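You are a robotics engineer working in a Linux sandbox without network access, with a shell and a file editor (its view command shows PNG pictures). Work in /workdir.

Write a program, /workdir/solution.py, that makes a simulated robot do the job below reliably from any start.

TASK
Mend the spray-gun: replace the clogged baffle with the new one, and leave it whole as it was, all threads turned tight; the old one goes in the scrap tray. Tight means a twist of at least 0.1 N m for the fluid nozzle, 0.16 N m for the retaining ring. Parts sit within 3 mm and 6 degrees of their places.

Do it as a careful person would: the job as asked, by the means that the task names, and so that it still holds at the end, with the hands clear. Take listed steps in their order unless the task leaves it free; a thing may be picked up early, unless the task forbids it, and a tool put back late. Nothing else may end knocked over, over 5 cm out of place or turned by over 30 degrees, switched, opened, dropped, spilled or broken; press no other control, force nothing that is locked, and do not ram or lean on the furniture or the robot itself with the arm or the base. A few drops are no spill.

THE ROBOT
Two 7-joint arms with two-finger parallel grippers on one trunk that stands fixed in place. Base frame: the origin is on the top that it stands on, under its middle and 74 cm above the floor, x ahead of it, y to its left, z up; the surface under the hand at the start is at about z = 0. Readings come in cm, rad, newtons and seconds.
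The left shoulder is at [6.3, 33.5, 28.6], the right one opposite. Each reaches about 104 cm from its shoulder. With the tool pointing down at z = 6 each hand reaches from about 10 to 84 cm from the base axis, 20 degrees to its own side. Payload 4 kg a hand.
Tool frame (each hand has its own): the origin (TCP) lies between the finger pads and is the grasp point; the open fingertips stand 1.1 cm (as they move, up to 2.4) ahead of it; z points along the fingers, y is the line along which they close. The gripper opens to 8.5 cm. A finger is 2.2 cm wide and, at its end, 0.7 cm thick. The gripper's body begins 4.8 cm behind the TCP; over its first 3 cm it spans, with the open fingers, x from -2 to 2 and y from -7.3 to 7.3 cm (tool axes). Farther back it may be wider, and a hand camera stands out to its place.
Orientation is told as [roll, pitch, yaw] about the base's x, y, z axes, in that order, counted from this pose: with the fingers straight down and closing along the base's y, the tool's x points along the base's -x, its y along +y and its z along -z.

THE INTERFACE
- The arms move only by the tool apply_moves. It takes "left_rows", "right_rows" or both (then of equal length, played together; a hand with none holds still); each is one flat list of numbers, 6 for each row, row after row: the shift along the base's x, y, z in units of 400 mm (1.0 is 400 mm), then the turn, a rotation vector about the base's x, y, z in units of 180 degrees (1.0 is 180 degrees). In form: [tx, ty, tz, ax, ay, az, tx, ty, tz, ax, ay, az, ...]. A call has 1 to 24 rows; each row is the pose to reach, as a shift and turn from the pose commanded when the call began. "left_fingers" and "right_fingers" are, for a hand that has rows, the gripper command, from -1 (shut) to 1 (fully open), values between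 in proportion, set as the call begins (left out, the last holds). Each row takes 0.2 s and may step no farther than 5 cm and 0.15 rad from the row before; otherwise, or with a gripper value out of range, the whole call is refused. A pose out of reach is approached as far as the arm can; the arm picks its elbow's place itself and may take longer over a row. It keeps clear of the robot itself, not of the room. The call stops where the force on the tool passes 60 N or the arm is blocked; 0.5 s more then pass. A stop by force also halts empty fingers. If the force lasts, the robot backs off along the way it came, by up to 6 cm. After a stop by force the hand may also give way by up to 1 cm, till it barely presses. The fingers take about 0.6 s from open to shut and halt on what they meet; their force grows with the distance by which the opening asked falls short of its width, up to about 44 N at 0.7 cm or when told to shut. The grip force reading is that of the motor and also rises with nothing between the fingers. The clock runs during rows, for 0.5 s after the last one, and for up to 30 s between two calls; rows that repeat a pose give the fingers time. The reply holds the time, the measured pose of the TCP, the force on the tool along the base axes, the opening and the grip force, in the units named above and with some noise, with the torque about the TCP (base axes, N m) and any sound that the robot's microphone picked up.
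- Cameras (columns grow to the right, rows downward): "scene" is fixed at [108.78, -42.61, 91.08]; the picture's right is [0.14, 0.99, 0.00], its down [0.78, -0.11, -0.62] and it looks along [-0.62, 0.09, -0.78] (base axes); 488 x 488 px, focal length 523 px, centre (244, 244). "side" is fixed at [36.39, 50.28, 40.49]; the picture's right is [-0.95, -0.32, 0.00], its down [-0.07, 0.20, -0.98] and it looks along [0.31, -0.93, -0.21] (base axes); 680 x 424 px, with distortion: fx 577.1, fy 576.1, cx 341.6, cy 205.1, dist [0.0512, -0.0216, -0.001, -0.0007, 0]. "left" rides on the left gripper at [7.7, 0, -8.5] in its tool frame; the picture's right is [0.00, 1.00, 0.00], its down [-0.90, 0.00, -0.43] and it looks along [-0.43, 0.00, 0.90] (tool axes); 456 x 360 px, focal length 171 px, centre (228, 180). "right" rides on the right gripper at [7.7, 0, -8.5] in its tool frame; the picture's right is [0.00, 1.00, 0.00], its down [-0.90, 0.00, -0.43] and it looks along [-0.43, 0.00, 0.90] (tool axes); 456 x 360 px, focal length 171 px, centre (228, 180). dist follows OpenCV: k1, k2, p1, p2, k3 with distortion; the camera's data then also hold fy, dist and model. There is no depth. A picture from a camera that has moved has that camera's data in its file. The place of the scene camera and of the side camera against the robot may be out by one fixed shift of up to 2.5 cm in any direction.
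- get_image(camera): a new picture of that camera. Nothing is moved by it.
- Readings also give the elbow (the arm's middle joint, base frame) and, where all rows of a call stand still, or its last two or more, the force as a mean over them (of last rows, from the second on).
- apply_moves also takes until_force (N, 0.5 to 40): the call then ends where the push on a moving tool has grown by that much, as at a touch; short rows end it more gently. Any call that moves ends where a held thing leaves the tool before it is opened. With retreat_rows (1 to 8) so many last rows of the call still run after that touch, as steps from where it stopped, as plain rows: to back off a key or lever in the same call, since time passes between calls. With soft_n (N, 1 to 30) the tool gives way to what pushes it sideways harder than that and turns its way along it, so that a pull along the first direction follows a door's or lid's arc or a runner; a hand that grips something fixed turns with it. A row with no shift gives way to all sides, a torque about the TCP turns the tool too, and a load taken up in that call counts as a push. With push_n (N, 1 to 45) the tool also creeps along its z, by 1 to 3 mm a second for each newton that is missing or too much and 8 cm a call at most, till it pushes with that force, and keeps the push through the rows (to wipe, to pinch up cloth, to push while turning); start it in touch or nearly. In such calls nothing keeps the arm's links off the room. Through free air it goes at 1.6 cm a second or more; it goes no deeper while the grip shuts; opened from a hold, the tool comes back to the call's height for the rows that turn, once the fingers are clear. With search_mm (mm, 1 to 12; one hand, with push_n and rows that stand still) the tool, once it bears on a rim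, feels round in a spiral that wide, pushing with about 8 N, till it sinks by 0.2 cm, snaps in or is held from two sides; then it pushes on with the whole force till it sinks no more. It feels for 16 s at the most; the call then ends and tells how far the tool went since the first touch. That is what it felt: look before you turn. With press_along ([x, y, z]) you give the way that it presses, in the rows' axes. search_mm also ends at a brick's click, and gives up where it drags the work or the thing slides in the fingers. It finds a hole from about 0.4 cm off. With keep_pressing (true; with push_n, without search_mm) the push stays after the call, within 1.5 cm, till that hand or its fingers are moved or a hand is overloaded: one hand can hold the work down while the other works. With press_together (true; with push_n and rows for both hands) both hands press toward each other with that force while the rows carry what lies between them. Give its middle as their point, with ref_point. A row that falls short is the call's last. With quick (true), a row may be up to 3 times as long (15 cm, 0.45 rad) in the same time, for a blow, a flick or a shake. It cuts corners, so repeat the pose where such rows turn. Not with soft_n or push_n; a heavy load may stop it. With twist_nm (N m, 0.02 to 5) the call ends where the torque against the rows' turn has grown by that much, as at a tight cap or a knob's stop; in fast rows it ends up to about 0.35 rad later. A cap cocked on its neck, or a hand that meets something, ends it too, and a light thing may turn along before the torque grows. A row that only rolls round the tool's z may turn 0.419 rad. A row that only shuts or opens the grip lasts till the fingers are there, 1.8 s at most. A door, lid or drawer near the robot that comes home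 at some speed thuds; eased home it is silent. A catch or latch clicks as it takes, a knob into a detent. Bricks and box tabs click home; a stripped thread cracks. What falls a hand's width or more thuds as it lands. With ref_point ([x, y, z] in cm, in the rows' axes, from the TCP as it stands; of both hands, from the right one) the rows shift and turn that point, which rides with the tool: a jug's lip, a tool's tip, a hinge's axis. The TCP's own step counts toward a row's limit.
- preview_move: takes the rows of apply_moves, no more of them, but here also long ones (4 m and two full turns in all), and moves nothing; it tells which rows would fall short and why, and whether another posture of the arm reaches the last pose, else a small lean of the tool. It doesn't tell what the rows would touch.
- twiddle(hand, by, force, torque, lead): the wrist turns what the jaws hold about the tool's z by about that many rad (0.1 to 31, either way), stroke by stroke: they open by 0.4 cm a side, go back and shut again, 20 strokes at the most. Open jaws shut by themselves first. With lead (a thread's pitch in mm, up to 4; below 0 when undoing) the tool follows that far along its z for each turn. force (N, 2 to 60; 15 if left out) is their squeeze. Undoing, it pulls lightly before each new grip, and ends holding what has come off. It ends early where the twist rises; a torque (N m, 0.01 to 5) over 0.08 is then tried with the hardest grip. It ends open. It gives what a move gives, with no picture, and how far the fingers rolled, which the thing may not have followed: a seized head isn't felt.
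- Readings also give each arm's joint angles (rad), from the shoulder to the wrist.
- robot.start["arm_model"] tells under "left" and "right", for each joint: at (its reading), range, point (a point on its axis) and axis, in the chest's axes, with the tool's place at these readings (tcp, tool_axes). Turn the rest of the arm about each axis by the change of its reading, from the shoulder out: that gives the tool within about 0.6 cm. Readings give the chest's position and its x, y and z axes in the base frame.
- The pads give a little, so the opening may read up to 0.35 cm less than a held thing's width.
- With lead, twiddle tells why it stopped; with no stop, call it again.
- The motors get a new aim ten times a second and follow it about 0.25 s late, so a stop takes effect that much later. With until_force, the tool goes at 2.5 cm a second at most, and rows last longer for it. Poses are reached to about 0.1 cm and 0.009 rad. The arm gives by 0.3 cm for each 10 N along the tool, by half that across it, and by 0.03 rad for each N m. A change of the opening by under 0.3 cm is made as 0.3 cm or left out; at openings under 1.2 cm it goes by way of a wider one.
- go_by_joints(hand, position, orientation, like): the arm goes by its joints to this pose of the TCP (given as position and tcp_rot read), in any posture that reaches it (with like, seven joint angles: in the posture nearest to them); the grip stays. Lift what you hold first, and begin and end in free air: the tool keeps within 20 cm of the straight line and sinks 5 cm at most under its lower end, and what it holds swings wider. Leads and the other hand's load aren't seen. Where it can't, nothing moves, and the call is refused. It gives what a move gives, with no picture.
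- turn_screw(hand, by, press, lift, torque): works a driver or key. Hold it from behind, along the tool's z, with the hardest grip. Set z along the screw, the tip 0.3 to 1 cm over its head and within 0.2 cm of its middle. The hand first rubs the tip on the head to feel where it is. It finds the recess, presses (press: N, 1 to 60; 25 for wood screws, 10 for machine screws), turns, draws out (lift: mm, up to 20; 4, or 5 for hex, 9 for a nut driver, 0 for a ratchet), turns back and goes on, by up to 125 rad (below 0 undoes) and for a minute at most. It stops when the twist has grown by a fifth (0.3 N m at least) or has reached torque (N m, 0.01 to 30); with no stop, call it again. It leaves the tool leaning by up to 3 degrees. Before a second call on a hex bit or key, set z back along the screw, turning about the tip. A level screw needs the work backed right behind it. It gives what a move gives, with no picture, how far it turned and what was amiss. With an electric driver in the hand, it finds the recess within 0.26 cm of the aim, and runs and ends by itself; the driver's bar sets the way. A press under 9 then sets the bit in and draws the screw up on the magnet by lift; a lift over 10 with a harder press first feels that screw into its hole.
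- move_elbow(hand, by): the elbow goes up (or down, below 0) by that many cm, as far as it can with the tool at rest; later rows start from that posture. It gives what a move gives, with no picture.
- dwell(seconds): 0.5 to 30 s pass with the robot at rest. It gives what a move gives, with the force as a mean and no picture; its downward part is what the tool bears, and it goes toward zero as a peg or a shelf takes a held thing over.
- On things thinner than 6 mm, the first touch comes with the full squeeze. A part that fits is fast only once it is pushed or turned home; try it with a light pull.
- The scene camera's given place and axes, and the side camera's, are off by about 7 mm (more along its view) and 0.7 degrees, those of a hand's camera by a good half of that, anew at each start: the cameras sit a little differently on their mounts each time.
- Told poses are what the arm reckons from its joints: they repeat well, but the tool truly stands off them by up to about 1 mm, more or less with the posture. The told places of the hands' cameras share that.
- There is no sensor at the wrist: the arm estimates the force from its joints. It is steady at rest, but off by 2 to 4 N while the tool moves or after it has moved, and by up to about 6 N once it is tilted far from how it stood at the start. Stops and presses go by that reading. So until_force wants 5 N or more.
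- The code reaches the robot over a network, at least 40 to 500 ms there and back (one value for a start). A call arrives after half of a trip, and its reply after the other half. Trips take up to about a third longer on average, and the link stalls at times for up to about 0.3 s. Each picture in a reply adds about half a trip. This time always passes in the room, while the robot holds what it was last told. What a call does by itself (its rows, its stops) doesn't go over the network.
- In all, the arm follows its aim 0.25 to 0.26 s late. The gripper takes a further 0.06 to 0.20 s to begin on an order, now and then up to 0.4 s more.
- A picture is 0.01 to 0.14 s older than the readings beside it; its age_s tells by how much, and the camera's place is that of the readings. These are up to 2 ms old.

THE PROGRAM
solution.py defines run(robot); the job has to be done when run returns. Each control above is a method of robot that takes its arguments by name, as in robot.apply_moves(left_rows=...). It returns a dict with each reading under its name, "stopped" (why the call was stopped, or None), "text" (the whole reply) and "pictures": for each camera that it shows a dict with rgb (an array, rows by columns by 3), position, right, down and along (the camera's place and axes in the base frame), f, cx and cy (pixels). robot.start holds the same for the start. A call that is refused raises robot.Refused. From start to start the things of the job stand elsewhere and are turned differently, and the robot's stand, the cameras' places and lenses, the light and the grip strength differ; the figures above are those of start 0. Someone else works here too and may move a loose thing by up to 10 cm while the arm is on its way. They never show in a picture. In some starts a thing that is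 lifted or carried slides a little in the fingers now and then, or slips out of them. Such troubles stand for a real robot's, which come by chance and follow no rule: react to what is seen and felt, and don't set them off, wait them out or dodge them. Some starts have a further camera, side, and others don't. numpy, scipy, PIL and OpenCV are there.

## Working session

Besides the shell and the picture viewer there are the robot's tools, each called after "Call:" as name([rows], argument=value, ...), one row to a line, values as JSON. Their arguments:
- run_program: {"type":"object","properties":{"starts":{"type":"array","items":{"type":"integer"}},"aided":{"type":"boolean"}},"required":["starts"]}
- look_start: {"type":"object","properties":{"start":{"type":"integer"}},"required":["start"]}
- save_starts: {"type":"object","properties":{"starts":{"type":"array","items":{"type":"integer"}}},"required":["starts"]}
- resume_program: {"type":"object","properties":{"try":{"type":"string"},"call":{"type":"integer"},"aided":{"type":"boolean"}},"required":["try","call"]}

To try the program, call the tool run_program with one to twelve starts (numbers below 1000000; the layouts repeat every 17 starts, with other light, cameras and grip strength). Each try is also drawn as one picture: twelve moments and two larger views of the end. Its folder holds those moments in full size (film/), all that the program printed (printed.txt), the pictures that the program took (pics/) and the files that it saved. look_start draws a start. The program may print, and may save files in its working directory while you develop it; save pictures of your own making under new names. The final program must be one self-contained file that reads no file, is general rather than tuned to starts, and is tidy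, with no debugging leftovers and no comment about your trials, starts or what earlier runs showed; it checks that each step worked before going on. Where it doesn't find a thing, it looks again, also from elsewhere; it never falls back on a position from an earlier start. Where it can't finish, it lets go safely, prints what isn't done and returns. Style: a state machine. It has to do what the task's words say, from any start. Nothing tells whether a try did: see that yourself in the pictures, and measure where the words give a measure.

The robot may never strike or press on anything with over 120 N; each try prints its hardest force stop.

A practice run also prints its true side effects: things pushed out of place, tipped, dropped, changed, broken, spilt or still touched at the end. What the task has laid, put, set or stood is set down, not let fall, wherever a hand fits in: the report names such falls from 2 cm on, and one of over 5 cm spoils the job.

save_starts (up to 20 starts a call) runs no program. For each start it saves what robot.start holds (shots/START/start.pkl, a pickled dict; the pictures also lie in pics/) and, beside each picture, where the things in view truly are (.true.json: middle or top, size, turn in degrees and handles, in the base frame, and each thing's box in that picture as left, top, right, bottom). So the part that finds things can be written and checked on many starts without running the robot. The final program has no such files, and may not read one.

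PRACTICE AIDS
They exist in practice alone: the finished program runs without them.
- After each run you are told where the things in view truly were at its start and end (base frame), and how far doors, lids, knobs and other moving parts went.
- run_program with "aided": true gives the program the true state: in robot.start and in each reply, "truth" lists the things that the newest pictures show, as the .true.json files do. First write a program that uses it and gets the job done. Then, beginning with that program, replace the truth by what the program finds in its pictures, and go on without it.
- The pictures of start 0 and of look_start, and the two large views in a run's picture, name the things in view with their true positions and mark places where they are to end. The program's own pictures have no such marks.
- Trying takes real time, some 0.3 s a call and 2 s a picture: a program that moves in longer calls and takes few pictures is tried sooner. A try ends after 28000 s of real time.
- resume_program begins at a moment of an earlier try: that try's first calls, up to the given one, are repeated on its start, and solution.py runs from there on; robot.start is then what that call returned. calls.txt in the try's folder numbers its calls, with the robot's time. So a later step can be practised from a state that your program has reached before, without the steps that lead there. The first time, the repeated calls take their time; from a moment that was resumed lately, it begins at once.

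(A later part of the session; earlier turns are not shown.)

```bash
cd /workdir && ls && wc -l src/*.py && cat dev/mk.sh && cat src/a_head.py src/c_arm.py
```

```text
dev
good_022.py
old
pics
runs
shots
solution.py
src
src_018
src_022
start0
view
  244 src/a_head.py
   71 src/arm0.py
  192 src/b_see.py
  178 src/c_arm.py
  747 src/d_job.py
  154 src/see0.py
 1586 total
#!/bin/sh
cd /workdir; cat src/a_head.py src/b_see.py src/c_arm.py src/d_job.py "$@" > solution.py; python -c "import solution" && wc -l solution.py; rm -rf __pycache__
"""Mend the spray-gun: take its head apart, swap the baffle and build it up again.

One arm does the work and is guided by its hand camera. Lengths are in cm,
angles in rad, forces in N and torques in N m.
"""
from collections import Counter
from contextlib import suppress
from copy import copy
from dataclasses import dataclass
from enum import Enum, auto
from itertools import product

import cv2
import numpy as np
from scipy.optimize import least_squares
from scipy.spatial import ConvexHull
from scipy.spatial.transform import Rotation

DEG = np.pi / 180
TURN = 2 * np.pi
AHEAD, ACROSS, UP = np.eye(3)


class Stuck(Exception):
    """The job cannot go on."""


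class Blocked(Exception):
    """The hand has met something on its way down."""


class Lost(Exception):
    """A thing is not where it was thought to be; if none is named, it is the part in work."""

    def __init__(self, thing=None):
        super().__init__()
        self.thing = thing


# ------------------------------------------------------------------ geometry

def spin(vector):
    return Rotation.from_rotvec(vector).as_matrix()


def wrap(angle, period=TURN):
    return (angle + period / 2) % period - period / 2


def unit(vectors):
    return vectors / (np.linalg.norm(vectors, axis=-1, keepdims=True) + 1e-12)


def apart(a, b):
    """The level distance between two poses."""
    return np.linalg.norm(a.place[:2] - b.place[:2])


def alike(a, b):
    """Whether two poses are turned much the same."""
    return np.abs(a.axes - b.axes).max() < 0.35


class Pose:
    """A frame: its origin and its axes as columns."""

    def __init__(self, place, axes=np.eye(3)):
        self.place, self.axes = np.array(place, float), np.array(axes, float)

    def __matmul__(self, other):
        return Pose(self.carry(other.place), self.axes @ other.axes)

    def carry(self, points):
        return np.asarray(points) @ self.axes.T + self.place

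    def inverse(self):
        return Pose(-self.axes.T @ self.place, self.axes.T)

    def shifted(self, shift):
        return Pose(self.place + shift, self.axes)

    def at_height(self, z):
        return Pose([*self.place[:2], z], self.axes)

    @property
    def z(self):
        return self.place[2]

    @property
    def yaw(self):
        return np.arctan2(-self.axes[0, 1], self.axes[1, 1])

    @property
    def lean(self):
        """How far the z axis is tipped towards x."""
        return np.arctan2(self.axes[0, 2], self.axes[2, 2])

    @property
    def erect(self):
        return self.axes[2, 2] > np.cos(10 * DEG)


def upright(place, yaw=0.0):
    return Pose(place, spin(UP * yaw))


def leaning(yaw, lean):
    return Pose(np.zeros(3), spin(UP * yaw) @ spin(ACROSS * lean))


def circle(z, radius, count, phase=0.0):
    angles = np.arange(count) * TURN / count + phase
    return np.c_[radius * np.cos(angles), radius * np.sin(angles), np.full(count, z)]


def rectangle(z, back, front, half):
    return np.array([[back, -half, z], [front, -half, z], [front, half, z], [back, half, z]], float)


def slab(back, front, half, height):
    return rectangle(0, back, front, half), rectangle(height, back, front, half)


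class Box:
    """The room that something takes up: a frame, and bounds along its x, y and z."""

    def __init__(self, frame, *bounds):
        self.frame, self.bounds = frame, np.reshape(bounds, (3, 2))
        self.corners = frame.carry(list(product(*self.bounds)))

    def beyond(self, points):
        local = self.frame.inverse().carry(points)
        return np.maximum(self.bounds[:, 0] - local, local - self.bounds[:, 1])

    def spans(self, x, y, margin=0.0):
        return self.beyond([x, y, 0])[:2].max() < -margin

    def clearance(self, points):
        """The least distance of the points from the box; below 0 inside."""
        beyond = self.beyond(points)
        return (np.linalg.norm(np.maximum(beyond, 0), axis=-1) + np.minimum(beyond.max(-1), 0)).min()


class Shape:
    """A solid with its origin in the middle of its foot.

    outer and inner are the profiles of a turned body and of its bore, and rims
    the circles that show as edges, all as (z, radius). A prism is a convex
    piece, given by its lower and its upper polygon; holes are (place, radius).
    """

    def __init__(self, outer=(), inner=(), rims=(), prisms=(), holes=(), grain=0.12):
        self.outer, self.inner = np.reshape(outer, (-1, 2)), np.reshape(inner, (-1, 2))
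        self.faces = [ConvexHull(np.vstack(prism)).equations for prism in prisms]
        self.grain = grain
        creases = []
        for place, radius in [(z * UP, radius) for z, radius in rims] + list(holes):
            points = circle(0, radius, int(TURN * radius / grain))
            creases.append(np.c_[place + points, unit(np.cross(UP, points))])
        for low, high in prisms:
            for i in range(len(low)):
                creases += [self.line(low[i - 1], low[i]), self.line(high[i - 1], high[i]),
                            self.line(low[i], high[i])]
        self.creases = np.vstack(creases)
        self.points = self.creases[:, :3]
        self.middle = UP * self.points[:, 2].max() / 2

    def line(self, a, b):
        count = max(1, int(np.linalg.norm(b - a) / self.grain))
        shares = (np.arange(count)[:, None] + 0.5) / count
        return np.c_[a + (b - a) * shares, np.tile(unit(b - a), (count, 1))]

    def contains(self, points):
        radius, z = np.hypot(points[..., 0], points[..., 1]), points[..., 2]
        inside = np.zeros(z.shape, bool)
        if len(self.outer):
            inside |= radius < np.interp(z, *self.outer.T, left=0, right=0) - 0.02
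        for faces in self.faces:
            inside |= (points @ faces[:, :3].T + faces[:, 3] < -0.02).all(-1)
        if len(self.inner):
            inside &= radius > np.interp(z, *self.inner.T, left=-1, right=-1) + 0.02
        return inside

    def resting(self, axes, place):
        """Its pose when it lies on the point place, turned to these axes."""
        return Pose(place - axes @ self.middle, axes).at_height(place[2] - (self.points @ axes[2]).min())

    def edges(self, eye):
        """The creases and outlines in sight from eye, as rows of point and tangent."""
        edges = [self.creases]
        for (z0, r0), (z1, r1) in zip(self.outer, self.outer[1:]):
            grazing = (r0 + (r1 - r0) * (eye[2] - z0) / (z1 - z0)) / (np.hypot(*eye[:2]) + 1e-9)
            if z1 - z0 > self.grain and abs(grazing) < 1:
                for side in (-1, 1):
                    angle = np.arctan2(eye[1], eye[0]) + side * np.arccos(grazing)
                    edges.append(self.line(circle(z0, r0, 1, angle)[0], circle(z1, r1, 1, angle)[0]))
        edges = np.vstack(edges)
        steps = np.arange(1, 40)[:, None] * self.grain
        rays = edges[:, None, :3] + unit(eye - edges[:, None, :3]) * steps
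        return edges[~self.contains(rays).any(1)]


# ------------------------------------------------------ the things of the job

def horns(z):
    return [(rectangle(z, side * 0.69, side * 1.23, 0.39), rectangle(z + 1, side * 0.96, side * 1.2, 0.39))
            for side in (-1, 1)]


RING = Shape(outer=[(0, 2.16), (2.6, 2.16)],
             inner=[(0, 1.98), (2.2, 1.98), (2.201, 1.38), (2.6, 1.38)],
             rims=[(0, 2.16), (0, 1.98), (2.6, 2.15), (2.6, 1.375)], grain=0.15)
CAP = Shape(outer=[(0, 1.58), (0.42, 1.58), (0.421, 1.33), (2.23, 1.33)],
            inner=[(0, 1.1), (1.8, 1.1), (1.801, 0.385), (2.23, 0.385)],
            rims=[(0, 1.58), (0, 1.1), (0.42, 1.58), (0.42, 1.33), (2.23, 1.32), (2.23, 0.385)],
            prisms=horns(2.23))
NOZZLE = Shape(outer=[(0, 0.5), (2.9, 0.5), (2.901, 0.63), (3.9, 0.13), (4.17, 0.13)],
               rims=[(0, 0.5), (2.9, 0.63), (4.17, 0.13)],
               prisms=[(circle(1.95, 0.985, 6, 30 * DEG), circle(2.9, 0.985, 6, 30 * DEG))], grain=0.08)
DISC = dict(outer=[(0, 1.58), (1, 1.585)], inner=[(0, 0.61), (1, 0.59)],
            rims=[(0, 1.58), (0, 0.61), (1, 1.585), (1, 0.59)])
AIR_HOLES, AIR_HOLE_CIRCLE = 12, 1.27
OLD_BAFFLE = Shape(**DISC)
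NEW_BAFFLE = Shape(**DISC, holes=[(place, 0.12) for place in circle(1, AIR_HOLE_CIRCLE, AIR_HOLES)])
HEAD = Shape(outer=[(0, 2.16), (2.6, 2.16), (2.601, 1.35), (3.96, 1.35), (4.06, 1.3)],
             inner=[(3.6, 0.39), (4.06, 0.39)],
             rims=[(0, 2.16), (2.6, 2.15), (2.6, 1.385), (4.06, 1.3), (4.06, 0.39)],
             prisms=horns(4.06), grain=0.15)
SEAT = Shape(rims=[(0, 1.74), (0, 0.6)])
PLATE = Shape(prisms=[slab(-5.5, 12.5, 6, 1.2)], grain=0.5)
BLOCK = Shape(inner=[(0, 0.62), (1.3, 0.62)], rims=[(1.3, 0.62)], prisms=[slab(-2.5, 2.5, 2.5, 1.3)], grain=0.2)
BOARD = Shape(prisms=[(rectangle(-1.2, -36, 36, 16), rectangle(0, -36, 36, 16))], grain=1.5)
TRAY = Shape(prisms=[slab(-5.3, 5.3, 4.1, 2.5)], grain=0.3)

# Heights over the top that the robot stands on.
BOARD_Z, TRAY_FLOOR_Z, PLATE_Z, BLOCK_Z = 1.2, 1.6, 2.4, 2.6
HEAD_Z, SEAT_Z, GUN_TOP_Z = 13.4, 14.2, 18.5

# Tints: weights on the logarithms of red, green and blue, and on the change since an earlier picture.
BLUE, GREEN, RED, BRASS, DARK, CHANGED = np.array(
    [[-1, 0, 1, 0], [-1.3, 1.6, -0.3, 0], [1.3, -1.6, 0.3, 0], [0.2, 0.8, -1, 0], [-0.5, -0.5, 0, 0], [0, 0, 0, 1]],
    np.float32)


class Eye:
    """A hand's camera, and how it truly sits on the hand."""

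    def __init__(self, robot, arm):
        self.robot, self.arm = robot, arm
        self.told_mount = arm.pose.inverse() @ told_camera(robot.start["pictures"][arm.side])
        self.mount = self.told_mount
        self.told_shift = np.zeros(3)

    def look(self):
        side = self.arm.side
        view = View(self.robot.get_image(camera=side)["pictures"][side], self.arm.pose, self.arm.gap)
        self.register(view)
        return view

    def register(self, view):
        view.hand = view.told.shifted(-self.told_shift) @ self.told_mount.inverse()
        view.camera = view.hand @ self.mount

    def calibrate(self, views, hands, marks, z):
        """Find the mount from one point at height z, seen from several sides and distances.

        hands are the arm's readings and marks where each view put the point.
        Returns the point and the typical misfit in pixels.
        """
        sightings = [view.camera.inverse().carry(mark) for view, mark in zip(views, marks)]
        terms = np.vstack([np.c_[hand.axes, np.eye(3)[:, :2]] for hand in hands])
        offsets = np.hstack([view.told.place - hand.place for view, hand in zip(views, hands)])
        told = np.linalg.lstsq(terms, offsets, rcond=None)[0]
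        turns = Rotation.from_matrix([hand.axes.T @ view.told.axes for view, hand in zip(views, hands)])
        self.told_mount, self.told_shift = Pose(told[:3], turns.mean().as_matrix()), np.r_[told[3:], 0]

        def misfit(unknown):
            self.mount = self.told_mount @ Pose(unknown[:3], spin(unknown[3:6]))
            rows = [unknown[:3] / 0.25, unknown[3:6] / 0.004]
            for view, seen in zip(views, sightings):
                self.register(view)
                expected = view.camera.inverse().carry([*unknown[6:], z])
                across = (expected[:2] / expected[2] - seen[:2] / seen[2]) * view.focal
                rows.append(np.r_[across / 0.4, (expected[2] - seen[2]) / (0.0005 * seen[2] ** 2)])
            return np.hstack(rows)

        solution = least_squares(misfit, np.r_[np.zeros(6), marks[-1][:2]], loss="soft_l1").x
        across = misfit(solution)[6:].reshape(-1, 3)[:, :2] * 0.4
        return np.r_[solution[6:], z], np.median(np.linalg.norm(across, axis=1))


# -------------------------------------------------------------------- moving

class Arm:
    """One arm. A hand's pose has the base's axes when the fingers point down and close along y."""

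    SWING = 150 * DEG

    def __init__(self, robot, side):
        self.robot, self.side = robot, side
        model = robot.start["arm_model"][side]
        shoulder, elbow, wrist = np.array(model["point"])[[1, 3, 5]]
        self.shoulder = shoulder + robot.start["chest position"]
        self.span = np.linalg.norm(elbow - shoulder) + np.linalg.norm(wrist - elbow)
        self.hand_length = np.linalg.norm(wrist - model["tcp"])
        self.wrist_sense = np.sign((wrist - model["tcp"]) @ model["axis"][6])
        self.held_width = 0.0
        self.read(robot.start)
        self.aim = self.pose

    def read(self, reply):
        angles = reply[f"{self.side}_tcp_rot"]
        self.pose = Pose(reply[f"{self.side}_position"], Rotation.from_euler("xyz", angles).as_matrix())
        self.gap = reply[f"{self.side}_finger_gap"]
        self.twist = reply[f"{self.side}_moment"][2]
        self.elbow = reply[f"{self.side}_elbow"] - self.shoulder
        joint = self.wrist_sense * reply[f"{self.side}_joint angles"][6]
        self.wrist = joint + wrap(self.swing(self.pose) - joint)    # the swing, counted past half a turn

    def middle_yaw(self, pose):
        """The yaw at which the wrist is in the middle of its range."""
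        x, y, _ = pose.place - self.shoulder
        return np.pi + np.arctan2(y, x)

    def swing(self, pose):
        return wrap(pose.yaw - self.middle_yaw(pose))

    def stretch(self, pose):
        """The line from the shoulder to the wrist, as a share of the arm's span."""
        return (pose.carry(self.hand_length * UP) - self.shoulder) / self.span

    def reaches(self, pose):
        """Whether the arm gets there with its upper arm raised and its wrist not bent too far."""
        line, length = unit(self.stretch(pose)), np.linalg.norm(self.stretch(pose))
        return (0.4 < length < 0.985 and np.arcsin(line[2]) + np.arccos(length) > 14 * DEG
                and line @ pose.axes[:, 2] < 0.55)

    def drawn_in(self, pose):
        """The pose, brought as much nearer to the shoulder as the arm's span requires."""
        while np.linalg.norm(self.stretch(pose)) > 0.985:
            pose = pose.shifted(-0.3 * unit(self.stretch(pose) * [1, 1, 0]))
        return pose

    def raise_elbow(self):
        """Bring the elbow back up if it has swung aside, so that the arm stays clear of what stands by."""
        bent, upward = unit(np.cross(self.stretch(self.pose), [self.elbow, UP]))
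        if bent @ upward < np.cos(18 * DEG):
            with suppress(self.robot.Refused):
                self.read(self.robot.move_elbow(hand=self.side, by=15))

    def play(self, rows, gap=None, **options):
        """Run rows of shift and turn; True if they ran to their end."""
        if gap is not None:
            options[f"{self.side}_fingers"] = float(np.clip(gap / 4.25 - 1, -1, 1))
        options[f"{self.side}_rows"] = (np.array(rows) / ([40] * 3 + [np.pi] * 3)).ravel().tolist()
        reply = self.robot.apply_moves(**options)
        self.read(reply)
        ended = not reply["stopped"] and "out of reach" not in reply["text"]
        self.aim = Pose(self.aim.place + rows[-1][:3], spin(rows[-1][3:]) @ self.aim.axes) if ended else self.pose
        if self.gap < self.held_width - 0.9:
            self.held_width = 0.0
            raise Lost
        return ended

    def go(self, goal, gap=None, step=3.0, **options):
        """Go straight to goal, turning the way that the wrist's range allows."""
        def coordinates(pose):
            lean = Rotation.from_matrix(spin(-UP * pose.yaw) @ pose.axes).as_rotvec()
            return np.r_[pose.place, lean, self.middle_yaw(pose) + self.swing(pose)]

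        start, end = coordinates(self.aim), coordinates(goal)
        start[6] += TURN * round((self.wrist - self.swing(self.aim)) / TURN)
        way = end - start
        count = int(max(np.linalg.norm(way[:3]) / step, np.linalg.norm(way[3:]) / 0.125)) + 1
        for leg in np.array_split(np.linspace(start, end, count + 1)[1:], -(-count // 24)):
            turns = spin(UP * leg[:, 6:]) @ spin(leg[:, 3:6]) @ self.aim.axes.T
            if not self.play(np.c_[leg[:, :3] - self.aim.place, Rotation.from_matrix(turns).as_rotvec()],
                             gap, **options):
                return False
        # Rows count from the commanded pose, which no reading tells: keep its reckoning from drifting.
        lag = Rotation.from_matrix(self.pose.axes @ self.aim.axes.T).as_rotvec()
        self.aim = Pose(0.7 * self.aim.place + 0.3 * self.pose.place, spin(0.3 * lag) @ self.aim.axes)
        return True

    def move(self, goal, gap=None):
        """Go through free air."""
        if not (self.go(goal, gap) or self.go(goal, gap, step=1.0, until_force=15)):
            raise Stuck("the arm is blocked")

    def touch(self, goal):
        """Go gently towards goal until something is met."""
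        self.go(goal, step=0.25, until_force=6)

    def roll(self, angle, rise=0.0, **options):
        count = int(abs(angle) / 0.4) + 1
        return self.play(np.linspace(np.zeros(6), [0, 0, rise, 0, 0, angle], count + 1)[1:], **options)

    def open(self, gap):
        self.held_width = 0.0
        self.play(np.zeros((1, 6)), gap)

    def close(self, width, excess=0.35):
        """Shut the fingers; True if they hold something of this width."""
        self.play(np.zeros((1, 6)), 0.0)
        if self.gap > width + 0.15:
            self.play(np.zeros((3, 6)))
        self.held_width = width if -0.35 < self.gap - width < excess else 0.0
        return self.held_width > 0


def hand_outline(gap):
    """Points that fill the fingers, knuckles, wrist, camera and brackets of a hand."""
    inner = gap / 2
    boxes = [(-4.5, 4.5, -4.5, 4.5, 9, 36), (3.5, 5.8, -2, 2, 8.8, 13.2),
             (-9.8, -4, -1.5, 1.5, 7.8, 12), (-9, -3, -4.6, 4.6, 13.5, 16.5)]
    for side in (-1, 1):
        boxes += [(-1.1, 1.1, side * inner, side * (inner + 1.3), -finger_length(gap), 2.5),
                  (-2, 2, side * inner, side * (inner + 2.6), 2.5, 6), (-2, 2, 0, side * 7, 6, 10)]
    return np.vstack([list(product(*(np.linspace(a, b, int(abs(b - a) / 1.5) + 2)
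                                     for a, b in np.reshape(box, (3, 2))))) for box in boxes])
```

```bash
cd /workdir && cat src/d_job.py | head -420
```

```text
# ------------------------------------------------------------------- the job

CLEAR_Z, TRAVEL_Z, LOOKOUT_Z = 21.9, 23.5, 32.0      # of the TCP
SURVEY_ROUND = [(LOOKOUT_Z, -135), (LOOKOUT_Z, -45), (LOOKOUT_Z, 45), (LOOKOUT_Z, 135),
                (22, 135), (22, 45), (22, -45), (22, -135), (18, -135)]     # heights, and swings in degrees
WIDE_OPEN, PLAY = 8.5, 1.6      # the fingers' full opening, and their opening beyond a part's width
LEANS = np.array([-42, -20, 0, 20, 42, 56]) * DEG       # of the hand, from camera down to camera up

# The room that the gun takes up on its plate: head, body, knob and clamp.
GUN_BOXES = [(-2.2, 2.2, -2.2, 2.2, 0, 17.3), (-5.5, 13.8, -1.5, 1.5, 0, 10.5), (-1, 1, -3.2, 0, 0, 8.5),
             (4.5, 10.5, -3, 5.5, 0, 6.5)]

# Where a part that meets a rim is tried next, along and across the finger pads.
PECKS = 0.14 * np.array([(0, 0, 0), (1, 0, 0), (-1, 0, 0), (0, 1, 0), (0, -1, 0),
                         (2, 0, 0), (-2, 0, 0), (3, 0, 0), (-3, 0, 0)])


def lean_for(hold, tilt):
    """The hand's lean that brings a part held in this way nearest to a tilt."""
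    lean = np.clip(wrap(tilt - hold.lean), LEANS[0] - 4 * DEG, LEANS[-1] + 4 * DEG)
    return lean * (abs(lean) > 2.5 * DEG)


def shortfall(hold, tilt=0.0):
    """By how much a part held in this way stays off a tilt, however the hand leans."""
    return abs(wrap(lean_for(hold, tilt) + hold.lean - tilt))


@dataclass(eq=False)
class Thing:
    name: str
    shape: Shape
    radius: float = 0.0     # of the spot by which it is first noticed
    tint: object = None     # None if it has no telling colour
    period: float = 0.0     # the turn after which it looks the same; 0 if it is round
    tilts: tuple = (0,)     # at which it can come to rest, in degrees
    mounted: bool = False
    pose: Pose = None       # where it was last seen

    @property
    def spot(self):
        points = self.shape.points
        return points[np.hypot(points[:, 0], points[:, 1]) < 1.6 * self.radius]

    def attitudes(self):
        for tilt in self.tilts:
            headings = np.arange(0, 360, 45) if tilt % 180 else [0]
            for heading, roll in product(headings, np.arange(0, round(self.period / DEG) or 1, 90 if tilt else 45)):
                yield Rotation.from_euler("ZYZ", [heading, tilt, roll], degrees=True).as_matrix()


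@dataclass(eq=False)
class Part(Thing):
    width: float = 0.0      # between the fingers
    reach: float = 0.0      # the TCP's height over its foot when gripped
    seat: float = 0.0       # its foot's height on the gun
    entry: float = 0.0      # the height of what it has to pass on its way there
    rights: float = 40 * DEG    # the tilt from which it settles upright
    pitch: float = 0.0
    thread: float = 0.0     # the turn from tight to free
    twist: float = 0.0      # the torque to tighten to, with room for the error of its reading
    undone: float = 0.0     # how far it is turned back from tight

    @property
    def level(self):
        """Its foot's height on the gun, as far as it is undone."""
        return self.seat + np.clip(self.undone, 0, self.thread) / TURN * self.pitch


class State(Enum):
    FIND_GUN = auto()
    SURVEY = auto()
    NEXT_STEP = auto()
    SEARCH = auto()
    EXAMINE = auto()
    GRIP = auto()
    UNSCREW = auto()
    LIFT = auto()
    PARK = auto()
    REST = auto()
    SCRAP = auto()
    MOUNT = auto()
    ALIGN = auto()
    TIGHTEN = auto()
    INSPECT = auto()
    DONE = auto()


class Job:
    """The state machine. Each state is a method that returns the next state."""

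    MOST_VISITS = 10

    def __init__(self, robot):
        self.robot = robot
        self.eyes = {side: Eye(robot, Arm(robot, side)) for side in ("left", "right")}
        self.ring = Part("retaining ring", RING, 2.2, BLUE, tilts=(0, 90, 180), mounted=True, width=4.36,
                         reach=2.6, seat=HEAD_Z, entry=GUN_TOP_Z, pitch=0.125, thread=3 * TURN, twist=0.45)
        self.cap = Part("air cap", CAP, 1.5, BRASS, np.pi, tilts=(0, 98, 180), mounted=True, width=2.67,
                        reach=3.1, seat=15.2, entry=17.5)
        self.nozzle = Part("fluid nozzle", NOZZLE, 1.0, None, 60 * DEG, tilts=(0, 90), mounted=True, width=1.67,
                           reach=4.5, seat=13.3, entry=15.2, rights=7 * DEG, pitch=0.1, thread=4 * TURN, twist=0.33)
        baffle = dict(tilts=(0, 90), width=3.15, reach=2.55, seat=SEAT_Z, entry=SEAT_Z)
        self.old = Part("clogged baffle", OLD_BAFFLE, 1.6, mounted=True, **baffle)
        self.new = Part("new baffle", NEW_BAFFLE, 1.6, GREEN, 30 * DEG, **baffle)
        self.parts = [self.ring, self.cap, self.nozzle, self.old, self.new]
        self.tray = Thing("scrap tray", TRAY, 4.5, RED, np.pi)
        self.block = Thing("nozzle's block", BLOCK, 0.62, DARK, 90 * DEG)
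        self.seat = Thing("gun's seat", SEAT, mounted=True)
        self.beneath = {self.new: self.seat, self.nozzle: self.new, self.cap: self.nozzle, self.ring: self.cap}
        self.plan = [(self.ring, State.PARK), (self.cap, State.PARK), (self.nozzle, State.REST),
                     (self.old, State.SCRAP), (self.new, State.MOUNT),
                     (self.nozzle, State.MOUNT), (self.nozzle, State.TIGHTEN), (self.cap, State.MOUNT),
                     (self.ring, State.MOUNT), (self.cap, State.ALIGN), (self.ring, State.TIGHTEN)]
        self.arm = self.eye = self.gun = self.board = self.cap_yaw = None
        self.part = self.errand = self.hold = self.missing = self.interrupted = None
        self.visits = Counter()
        self.lookouts = []      # poses of the hand, each with what was seen from there at first
        self.overview = []      # what was seen from there last
        self.doubted = []       # where the part seemed to be and was not
        self.blocked = []       # poses in which the hand met something
        self.clutter = []       # spots on the board that turned out not to be free

    def run(self):
        state = State.FIND_GUN
        try:
            while state is not State.DONE:
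                self.visits[state, self.part, self.errand] += 1
                if self.repeats(state) >= self.MOST_VISITS:
                    raise Stuck(f"the step {state.name} keeps failing")
                try:
                    state = getattr(self, state.name.lower())()
                except Blocked:
                    continue
                except Lost as lost:
                    self.missing = lost.thing or self.part
                    going_on = self.arm.held_width or state in (State.ALIGN, State.INSPECT)
                    self.interrupted = state if going_on else State.GRIP
                    if state in (State.EXAMINE, State.GRIP):
                        self.doubted.append(self.part.pose)
                    state = State.GRIP if state is State.LIFT and self.part.mounted else State.SEARCH
            print("Done: the new baffle is in, both threads are tight and the old baffle is in the tray.")
        except (Stuck, self.robot.Refused) as trouble:
            self.give_up(trouble)

    def repeats(self, state):
        return self.visits[state, self.part, self.errand] - 1

    def after(self, state):
        """What follows when a state has put the part down, be it for good or on the way."""
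        return State.NEXT_STEP if state is self.errand else State.GRIP

    def give_up(self, trouble):
        """Put down what is held, take the hand away and say what is left undone."""
        troubles = (Stuck, Blocked, Lost, self.robot.Refused)
        if self.part:
            arm = self.arm
            with suppress(*troubles):
                if arm.held_width and not self.part.mounted:
                    self.park()
            with suppress(*troubles):
                if arm.held_width and not self.part.mounted:
                    arm.touch(arm.aim.at_height(self.part.reach))
            with suppress(*troubles):
                arm.open(max(arm.gap, self.part.width + PLAY))
                arm.go(arm.drawn_in(arm.aim.at_height(LOOKOUT_Z)), step=1.0, until_force=15)
            self.plan.insert(0, (self.part, self.errand))
        steps = ", ".join(f"{errand.name.lower()} the {part.name}" for part, errand in self.plan)
        print(f"Not done: {trouble}. Left to do or to check: {steps}.")

    # States

    def find_gun(self):
        """Find the gun's head from afar, choose the arm and move the other one aside."""
        repeats = self.repeats(State.FIND_GUN)
        if repeats:
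            for arm in (eye.arm for eye in self.eyes.values()):
                place = arm.shoulder + (35 + 12 * (repeats % 2)) * AHEAD
                arm.move(upright(place, (repeats % 3 + 1) * 90 * DEG).at_height(LOOKOUT_Z + 8))
        views = [eye.look() for eye in self.eyes.values()]
        views.append(View(self.robot.get_image(camera="scene")["pictures"]["scene"]))
        self.gun, score = best(find_head(view, 55 * AHEAD, 75) for view in views)
        if score < 0.7:
            return State.FIND_GUN
        self.eye, idle = sorted(self.eyes.values(), key=lambda eye: abs(eye.arm.shoulder[1] - self.gun.place[1]))
        self.arm = self.eye.arm
        idle.arm.move(Pose([36, 0.7 * idle.arm.shoulder[1], max(idle.arm.pose.z, LOOKOUT_Z)], idle.arm.pose.axes))
        return State.SURVEY

    def survey(self):
        """Circle over the gun: calibrate the camera on its head and find the other things."""
        arm, head = self.arm, self.gun
        views, hands, marks = [], [], []
        for z, swing in SURVEY_ROUND:
            arm.move(arm.drawn_in(upright(head.place, arm.middle_yaw(head) + swing * DEG).at_height(z)), WIDE_OPEN)
            arm.raise_elbow()
            views.append(self.eye.look())
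            if hands:
                head, score = fit(HEAD, head.at_height(HEAD_Z), views[-1:], leeway((0.5, 0.5, 0.3), (0, 0, 6)))
            else:
                head, score = find_head(views[0], head.place, 25)
            if score < 0.6:
                break
            hands.append(arm.pose)
            marks.append(head.carry(3 * UP))
        arm.move(arm.aim.at_height(max(arm.aim.z, TRAVEL_Z)))
        if score < 0.6:
            return State.FIND_GUN
        mark, misfit = self.eye.calibrate(views, hands, marks, HEAD_Z + 3)
        if misfit > 1.5:
            return State.SURVEY

        guesses = [upright(mark, yaw).at_height(BOARD_Z) for yaw in np.arange(8) * 45 * DEG]
        self.gun, _ = best_fit(PLATE, guesses, views, leeway((0, 0, 0), (0, 0, 20)))
        head, _ = best_fit(HEAD, [guess.at_height(HEAD_Z) for guess in guesses[:4]], views[4:],
                           leeway((0.05, 0.05, 0), (0, 0, 20)))
        self.cap_yaw = head.yaw - self.gun.yaw
        guesses = [self.gun @ Pose([x, y, 0]) for x in (-3, 3) for y in (-3, 3)]
        self.board, _ = best_fit(BOARD, guesses, views, leeway((2.5, 2.5, 0), axes=self.gun.axes))
        if self.board.inverse().carry(mark)[1] < 0:     # the gun stands towards the board's back, its +y
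            self.board = self.board @ leaning(np.pi, 0)
        self.seat.pose = self.gun.at_height(SEAT_Z)
        for part in self.parts:
            if part.mounted:
                part.pose = head.at_height(part.seat)
        self.lookouts = list(zip(hands, views))[:4]
        for thing in (self.block, self.tray, self.new):
            if not self.notice(thing, views):
                self.seek(thing)
        return State.NEXT_STEP

    def next_step(self):
        if not self.plan:
            return State.INSPECT
        self.part, self.errand = self.plan.pop(0)
        return State.ALIGN if self.errand is State.ALIGN else State.GRIP

    def search(self):
        """Find what is missing and take the work up again. An old baffle in the tray may stay there."""
        if not self.arm.held_width:
            self.arm.open(max(self.arm.gap, self.part.width + PLAY))
        self.seek(self.missing)
        if self.missing is self.old and self.grounds()[-1].spans(*self.old.pose.place[:2], margin=1):
            return State.NEXT_STEP
        astray = self.missing is self.part and not (self.part.mounted or self.at_home(self.part.pose))
        return State.EXAMINE if astray else self.interrupted

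    def examine(self):
        """Look closely at a part that was found from afar, aslant at one end, to tell how it lies."""
        part, choices = self.part, {}
        middle = part.pose.carry(part.shape.middle)
        for yaw, lean in product(self.yaws(part.pose), LEANS):
            hand = leaning(yaw, lean).shifted(middle) @ Pose(7.5 * UP)
            end_on = abs(unit(hand.carry(self.eye.mount.place) - middle) @ part.pose.axes[:, 2])
            choices[hand] = self.detour(yaw) + 3 * abs(lean) + 8 * abs(end_on - 0.8), hand
        self.travel(self.roomiest(choices), part.width + PLAY)
        view = self.look()
        if not self.notice(part, [view], near=middle):
            raise Lost
        # If it lies across an edge, only the views together can tell its height and tilt.
        views, axes = self.overview + 2 * [view], part.pose.axes
        perched, score = best_fit(part.shape, [part.pose, Pose(middle - axes @ part.shape.middle, axes)], views,
                                  leeway((0.4, 0.4, 0.4), (12, 12, 12)))
        if score > 1.5 * self.match(part, part.pose, views, 0.1)[1]:
            part.pose = perched
        if part is self.new:    # its air holes show on its top alone
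            top_in_sight = part.pose.inverse().carry(view.camera.place)[2] > 0
            face = circle(1.0 * top_in_sight, AIR_HOLE_CIRCLE, 6 * AIR_HOLES)
            if top_in_sight != (view.ripple(part.pose.carry(face), AIR_HOLES) > 0.008):
                part.pose = part.pose @ Pose(UP, spin(np.pi * AHEAD))
        return State.GRIP

    def grip(self):
        """Close in on the part, looking at it again at each stage, and take it."""
        arm, part = self.arm, self.part
        yaw, lean = self.choose_grip(part)
        self.travel(self.hand_at(part, yaw, lean).shifted(4.5 * UP), part.width + PLAY)
        self.expect(part, self.look(), 0.5)
        hand = self.hand_at(part, yaw, lean)
        if apart(hand, arm.pose) > 0.4:
            self.travel(hand.shifted(4.5 * UP))
        self.descend(hand)
        self.expect(part, self.look(), 0.25)
        hand = self.hand_at(part, yaw, lean)
        if np.linalg.norm(hand.place - arm.pose.place) > 0.12 or abs(wrap(hand.yaw - arm.pose.yaw)) > 3 * DEG:
            arm.go(hand, until_force=10)
        if not arm.close(part.width, 0.35 if part.pose.erect else 0.65):
            raise Lost
        self.doubted.clear()
        # The pads centre the part between them and square its axis with them.
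        hold = arm.pose.inverse() @ part.pose
        axis = hold.axes[:, 2]
        self.hold = Pose(hold.place * [1, 0, 1], spin(np.cross(axis, unit(axis * [1, 0, 1]))) @ hold.axes)
        if part.mounted and part.thread:
            return State.TIGHTEN if self.errand is State.TIGHTEN else State.UNSCREW
        return State.LIFT

    def unscrew(self):
        part = self.part
        self.wind(max(part.thread - part.undone, 0) + (np.pi if self.repeats(State.UNSCREW) else 60 * DEG))
        return State.LIFT if self.comes_off() else State.UNSCREW

    def lift(self):
        part = self.part
        top = part.entry + part.reach + 0.5 if part.mounted else self.arm.pose.z + 2
        if not self.arm.go(self.arm.aim.at_height(top), step=0.4, until_force=12):
            return State.LIFT
        part.mounted, part.undone = False, part.thread
        if self.errand is not State.SCRAP and not self.hold.erect:
            return State.PARK
        return State.MOUNT if self.errand is State.TIGHTEN else self.errand

    def park(self):
        """Stand the part on a free spot of the board.

        If the hand cannot lean far enough for that, the part is laid on its
        side so that the next grip can stand it up.
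        """
        lying = self.part.tilts[1] * DEG
        tilt = 0 if self.can_stand() else min((lying, -lying), key=lambda tilt: shortfall(self.hold, tilt))
        choices = {}
        for rank, spot in enumerate(self.free_spots()):
            for yaw in self.yaws(spot):
                next_grip = leaning(yaw, np.sign(tilt) * 42 * DEG).shifted(spot.carry(3 * UP))
                choices[spot, yaw] = self.detour(yaw) + 0.2 * rank, self.hand_over(spot, yaw, tilt), next_grip
        spot, yaw = self.roomiest(choices)
        self.travel(self.hand_over(spot, yaw, tilt).shifted(12 * UP))
        bare = self.look().bare(spot.carry(circle(0, 3.5, 12)))
        if not bare and self.arm.pose.erect and self.repeats(State.PARK) < 4:
            self.clutter.append(Box(spot, -3, 3, -3, 3, 0, 3))
            return State.PARK
        self.set_down(spot, yaw, tilt)
        return self.after(State.PARK)

    def rest(self):
        """Stand the nozzle in the hole of its block, or failing that on the board."""
        block = self.block
        if self.repeats(State.REST) > 2:
            self.errand = State.PARK
            return State.PARK
        yaw = self.roomiest({yaw: (self.detour(yaw), self.hand_over(block.pose, yaw))
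                             for yaw in self.yaws(block.pose)})
        self.travel(self.hand_over(upright(block.pose.place, yaw) @ Pose([2.5, 0, 3.5]), yaw))
        self.expect(block, self.look(), 0.4)
        if not self.insert(block.pose, yaw, BLOCK_Z):
            raise Lost(block)
        self.let_go(BOARD_Z)
        return State.NEXT_STEP

    def scrap(self):
        """Lay the old baffle in the tray."""
        spot = self.tray.pose.at_height(TRAY_FLOOR_Z)
        yaw, tilt = self.roomiest({(yaw, tilt): (self.detour(yaw) + 15 * abs(tilt), self.hand_over(spot, yaw, tilt))
                                   for yaw, tilt in product(self.yaws(spot), LEANS)})
        for height in (10, 3.5):
            self.travel(self.hand_over(spot, yaw, tilt).shifted(height * UP))
            self.expect(self.tray, self.look(), 0.4)
            if apart(self.tray.pose, spot) > 0.8:
                raise Lost(self.tray)
        self.set_down(spot, yaw, tilt)
        return State.NEXT_STEP

    def mount(self):
        """Put the part on the gun, aiming at what it goes onto.

        The baffle is gripped in line with its air holes, which brings them over those of the seat.
        """
        part, base, yaw = self.part, self.beneath[self.part], self.work_yaw()
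        if not base.mounted:
            self.plan[:0] = [(base, State.MOUNT), (part, self.errand)]
            self.errand = State.PARK
            return State.PARK
        self.travel(self.hand_over(self.gun.at_height(part.entry), yaw) @ Pose([2.5, 0, 2.2]))
        before = base.pose
        self.expect(base, self.look(), 0.3)
        if not self.repeats(State.MOUNT):   # later on, feeling for the way may have shifted the base on the gun
            self.gun = self.gun.shifted(base.pose.place - before.place)
        goal = Pose((self.gun.place + base.pose.place) / 2 if part is self.nozzle else base.pose.place)
        if part is self.cap:
            yaw += wrap(self.gun.yaw + self.cap_yaw - self.hold.yaw - yaw, np.pi)
        if not self.insert(goal.at_height(part.level), yaw, part.entry):
            return State.PARK if self.repeats(State.MOUNT) % 2 else State.MOUNT
        part.mounted = True
        self.let_go(part.level)
        if not part.thread and apart(part.pose, goal) > 0.18 + 0.02 * self.repeats(State.MOUNT):
            return State.GRIP
        return self.after(State.MOUNT)

    def align(self):
        """Turn the cap on its seat until its horns stand as they did."""
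        arm, cap = self.arm, self.cap
        error = self.horn_error()
        if abs(error) < (2.5 + 0.5 * self.repeats(State.ALIGN)) * DEG:
            return State.NEXT_STEP
        arm.touch(self.hand_at(cap, self.work_yaw(), 0).shifted(0.65 * UP))
        if arm.close(cap.width):
            arm.roll(-error)
        arm.open(cap.width + PLAY)
        return State.ALIGN

    def tighten(self):
        """Start the thread, run the part down and draw it up in small steps.

        It is tight once the torque has read high three times, or its flats prise the fingers apart.
        """
        arm, part = self.arm, self.part
        if part.undone > part.thread - np.pi:
            arm.touch(arm.aim.shifted(-0.2 * UP))
            self.wind(-TURN)
            if self.comes_off():
                return State.LIFT
        self.wind(min(30 * DEG - part.undone, 0), twist_nm=0.5)
        twists, gaps = [], []
        while part.undone > -1.5 * TURN:
            self.wind(-3.5 * DEG, spare=0 if twists else 80 * DEG)
            twists.append(arm.twist)
            gaps.append(arm.gap)
            high = np.array(twists) > np.clip(np.median(twists[:5]), 0, 0.2) + part.twist
            if high.sum() >= 3 or arm.gap > min(gaps) + 0.125:
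                if part.undone > np.pi:
```

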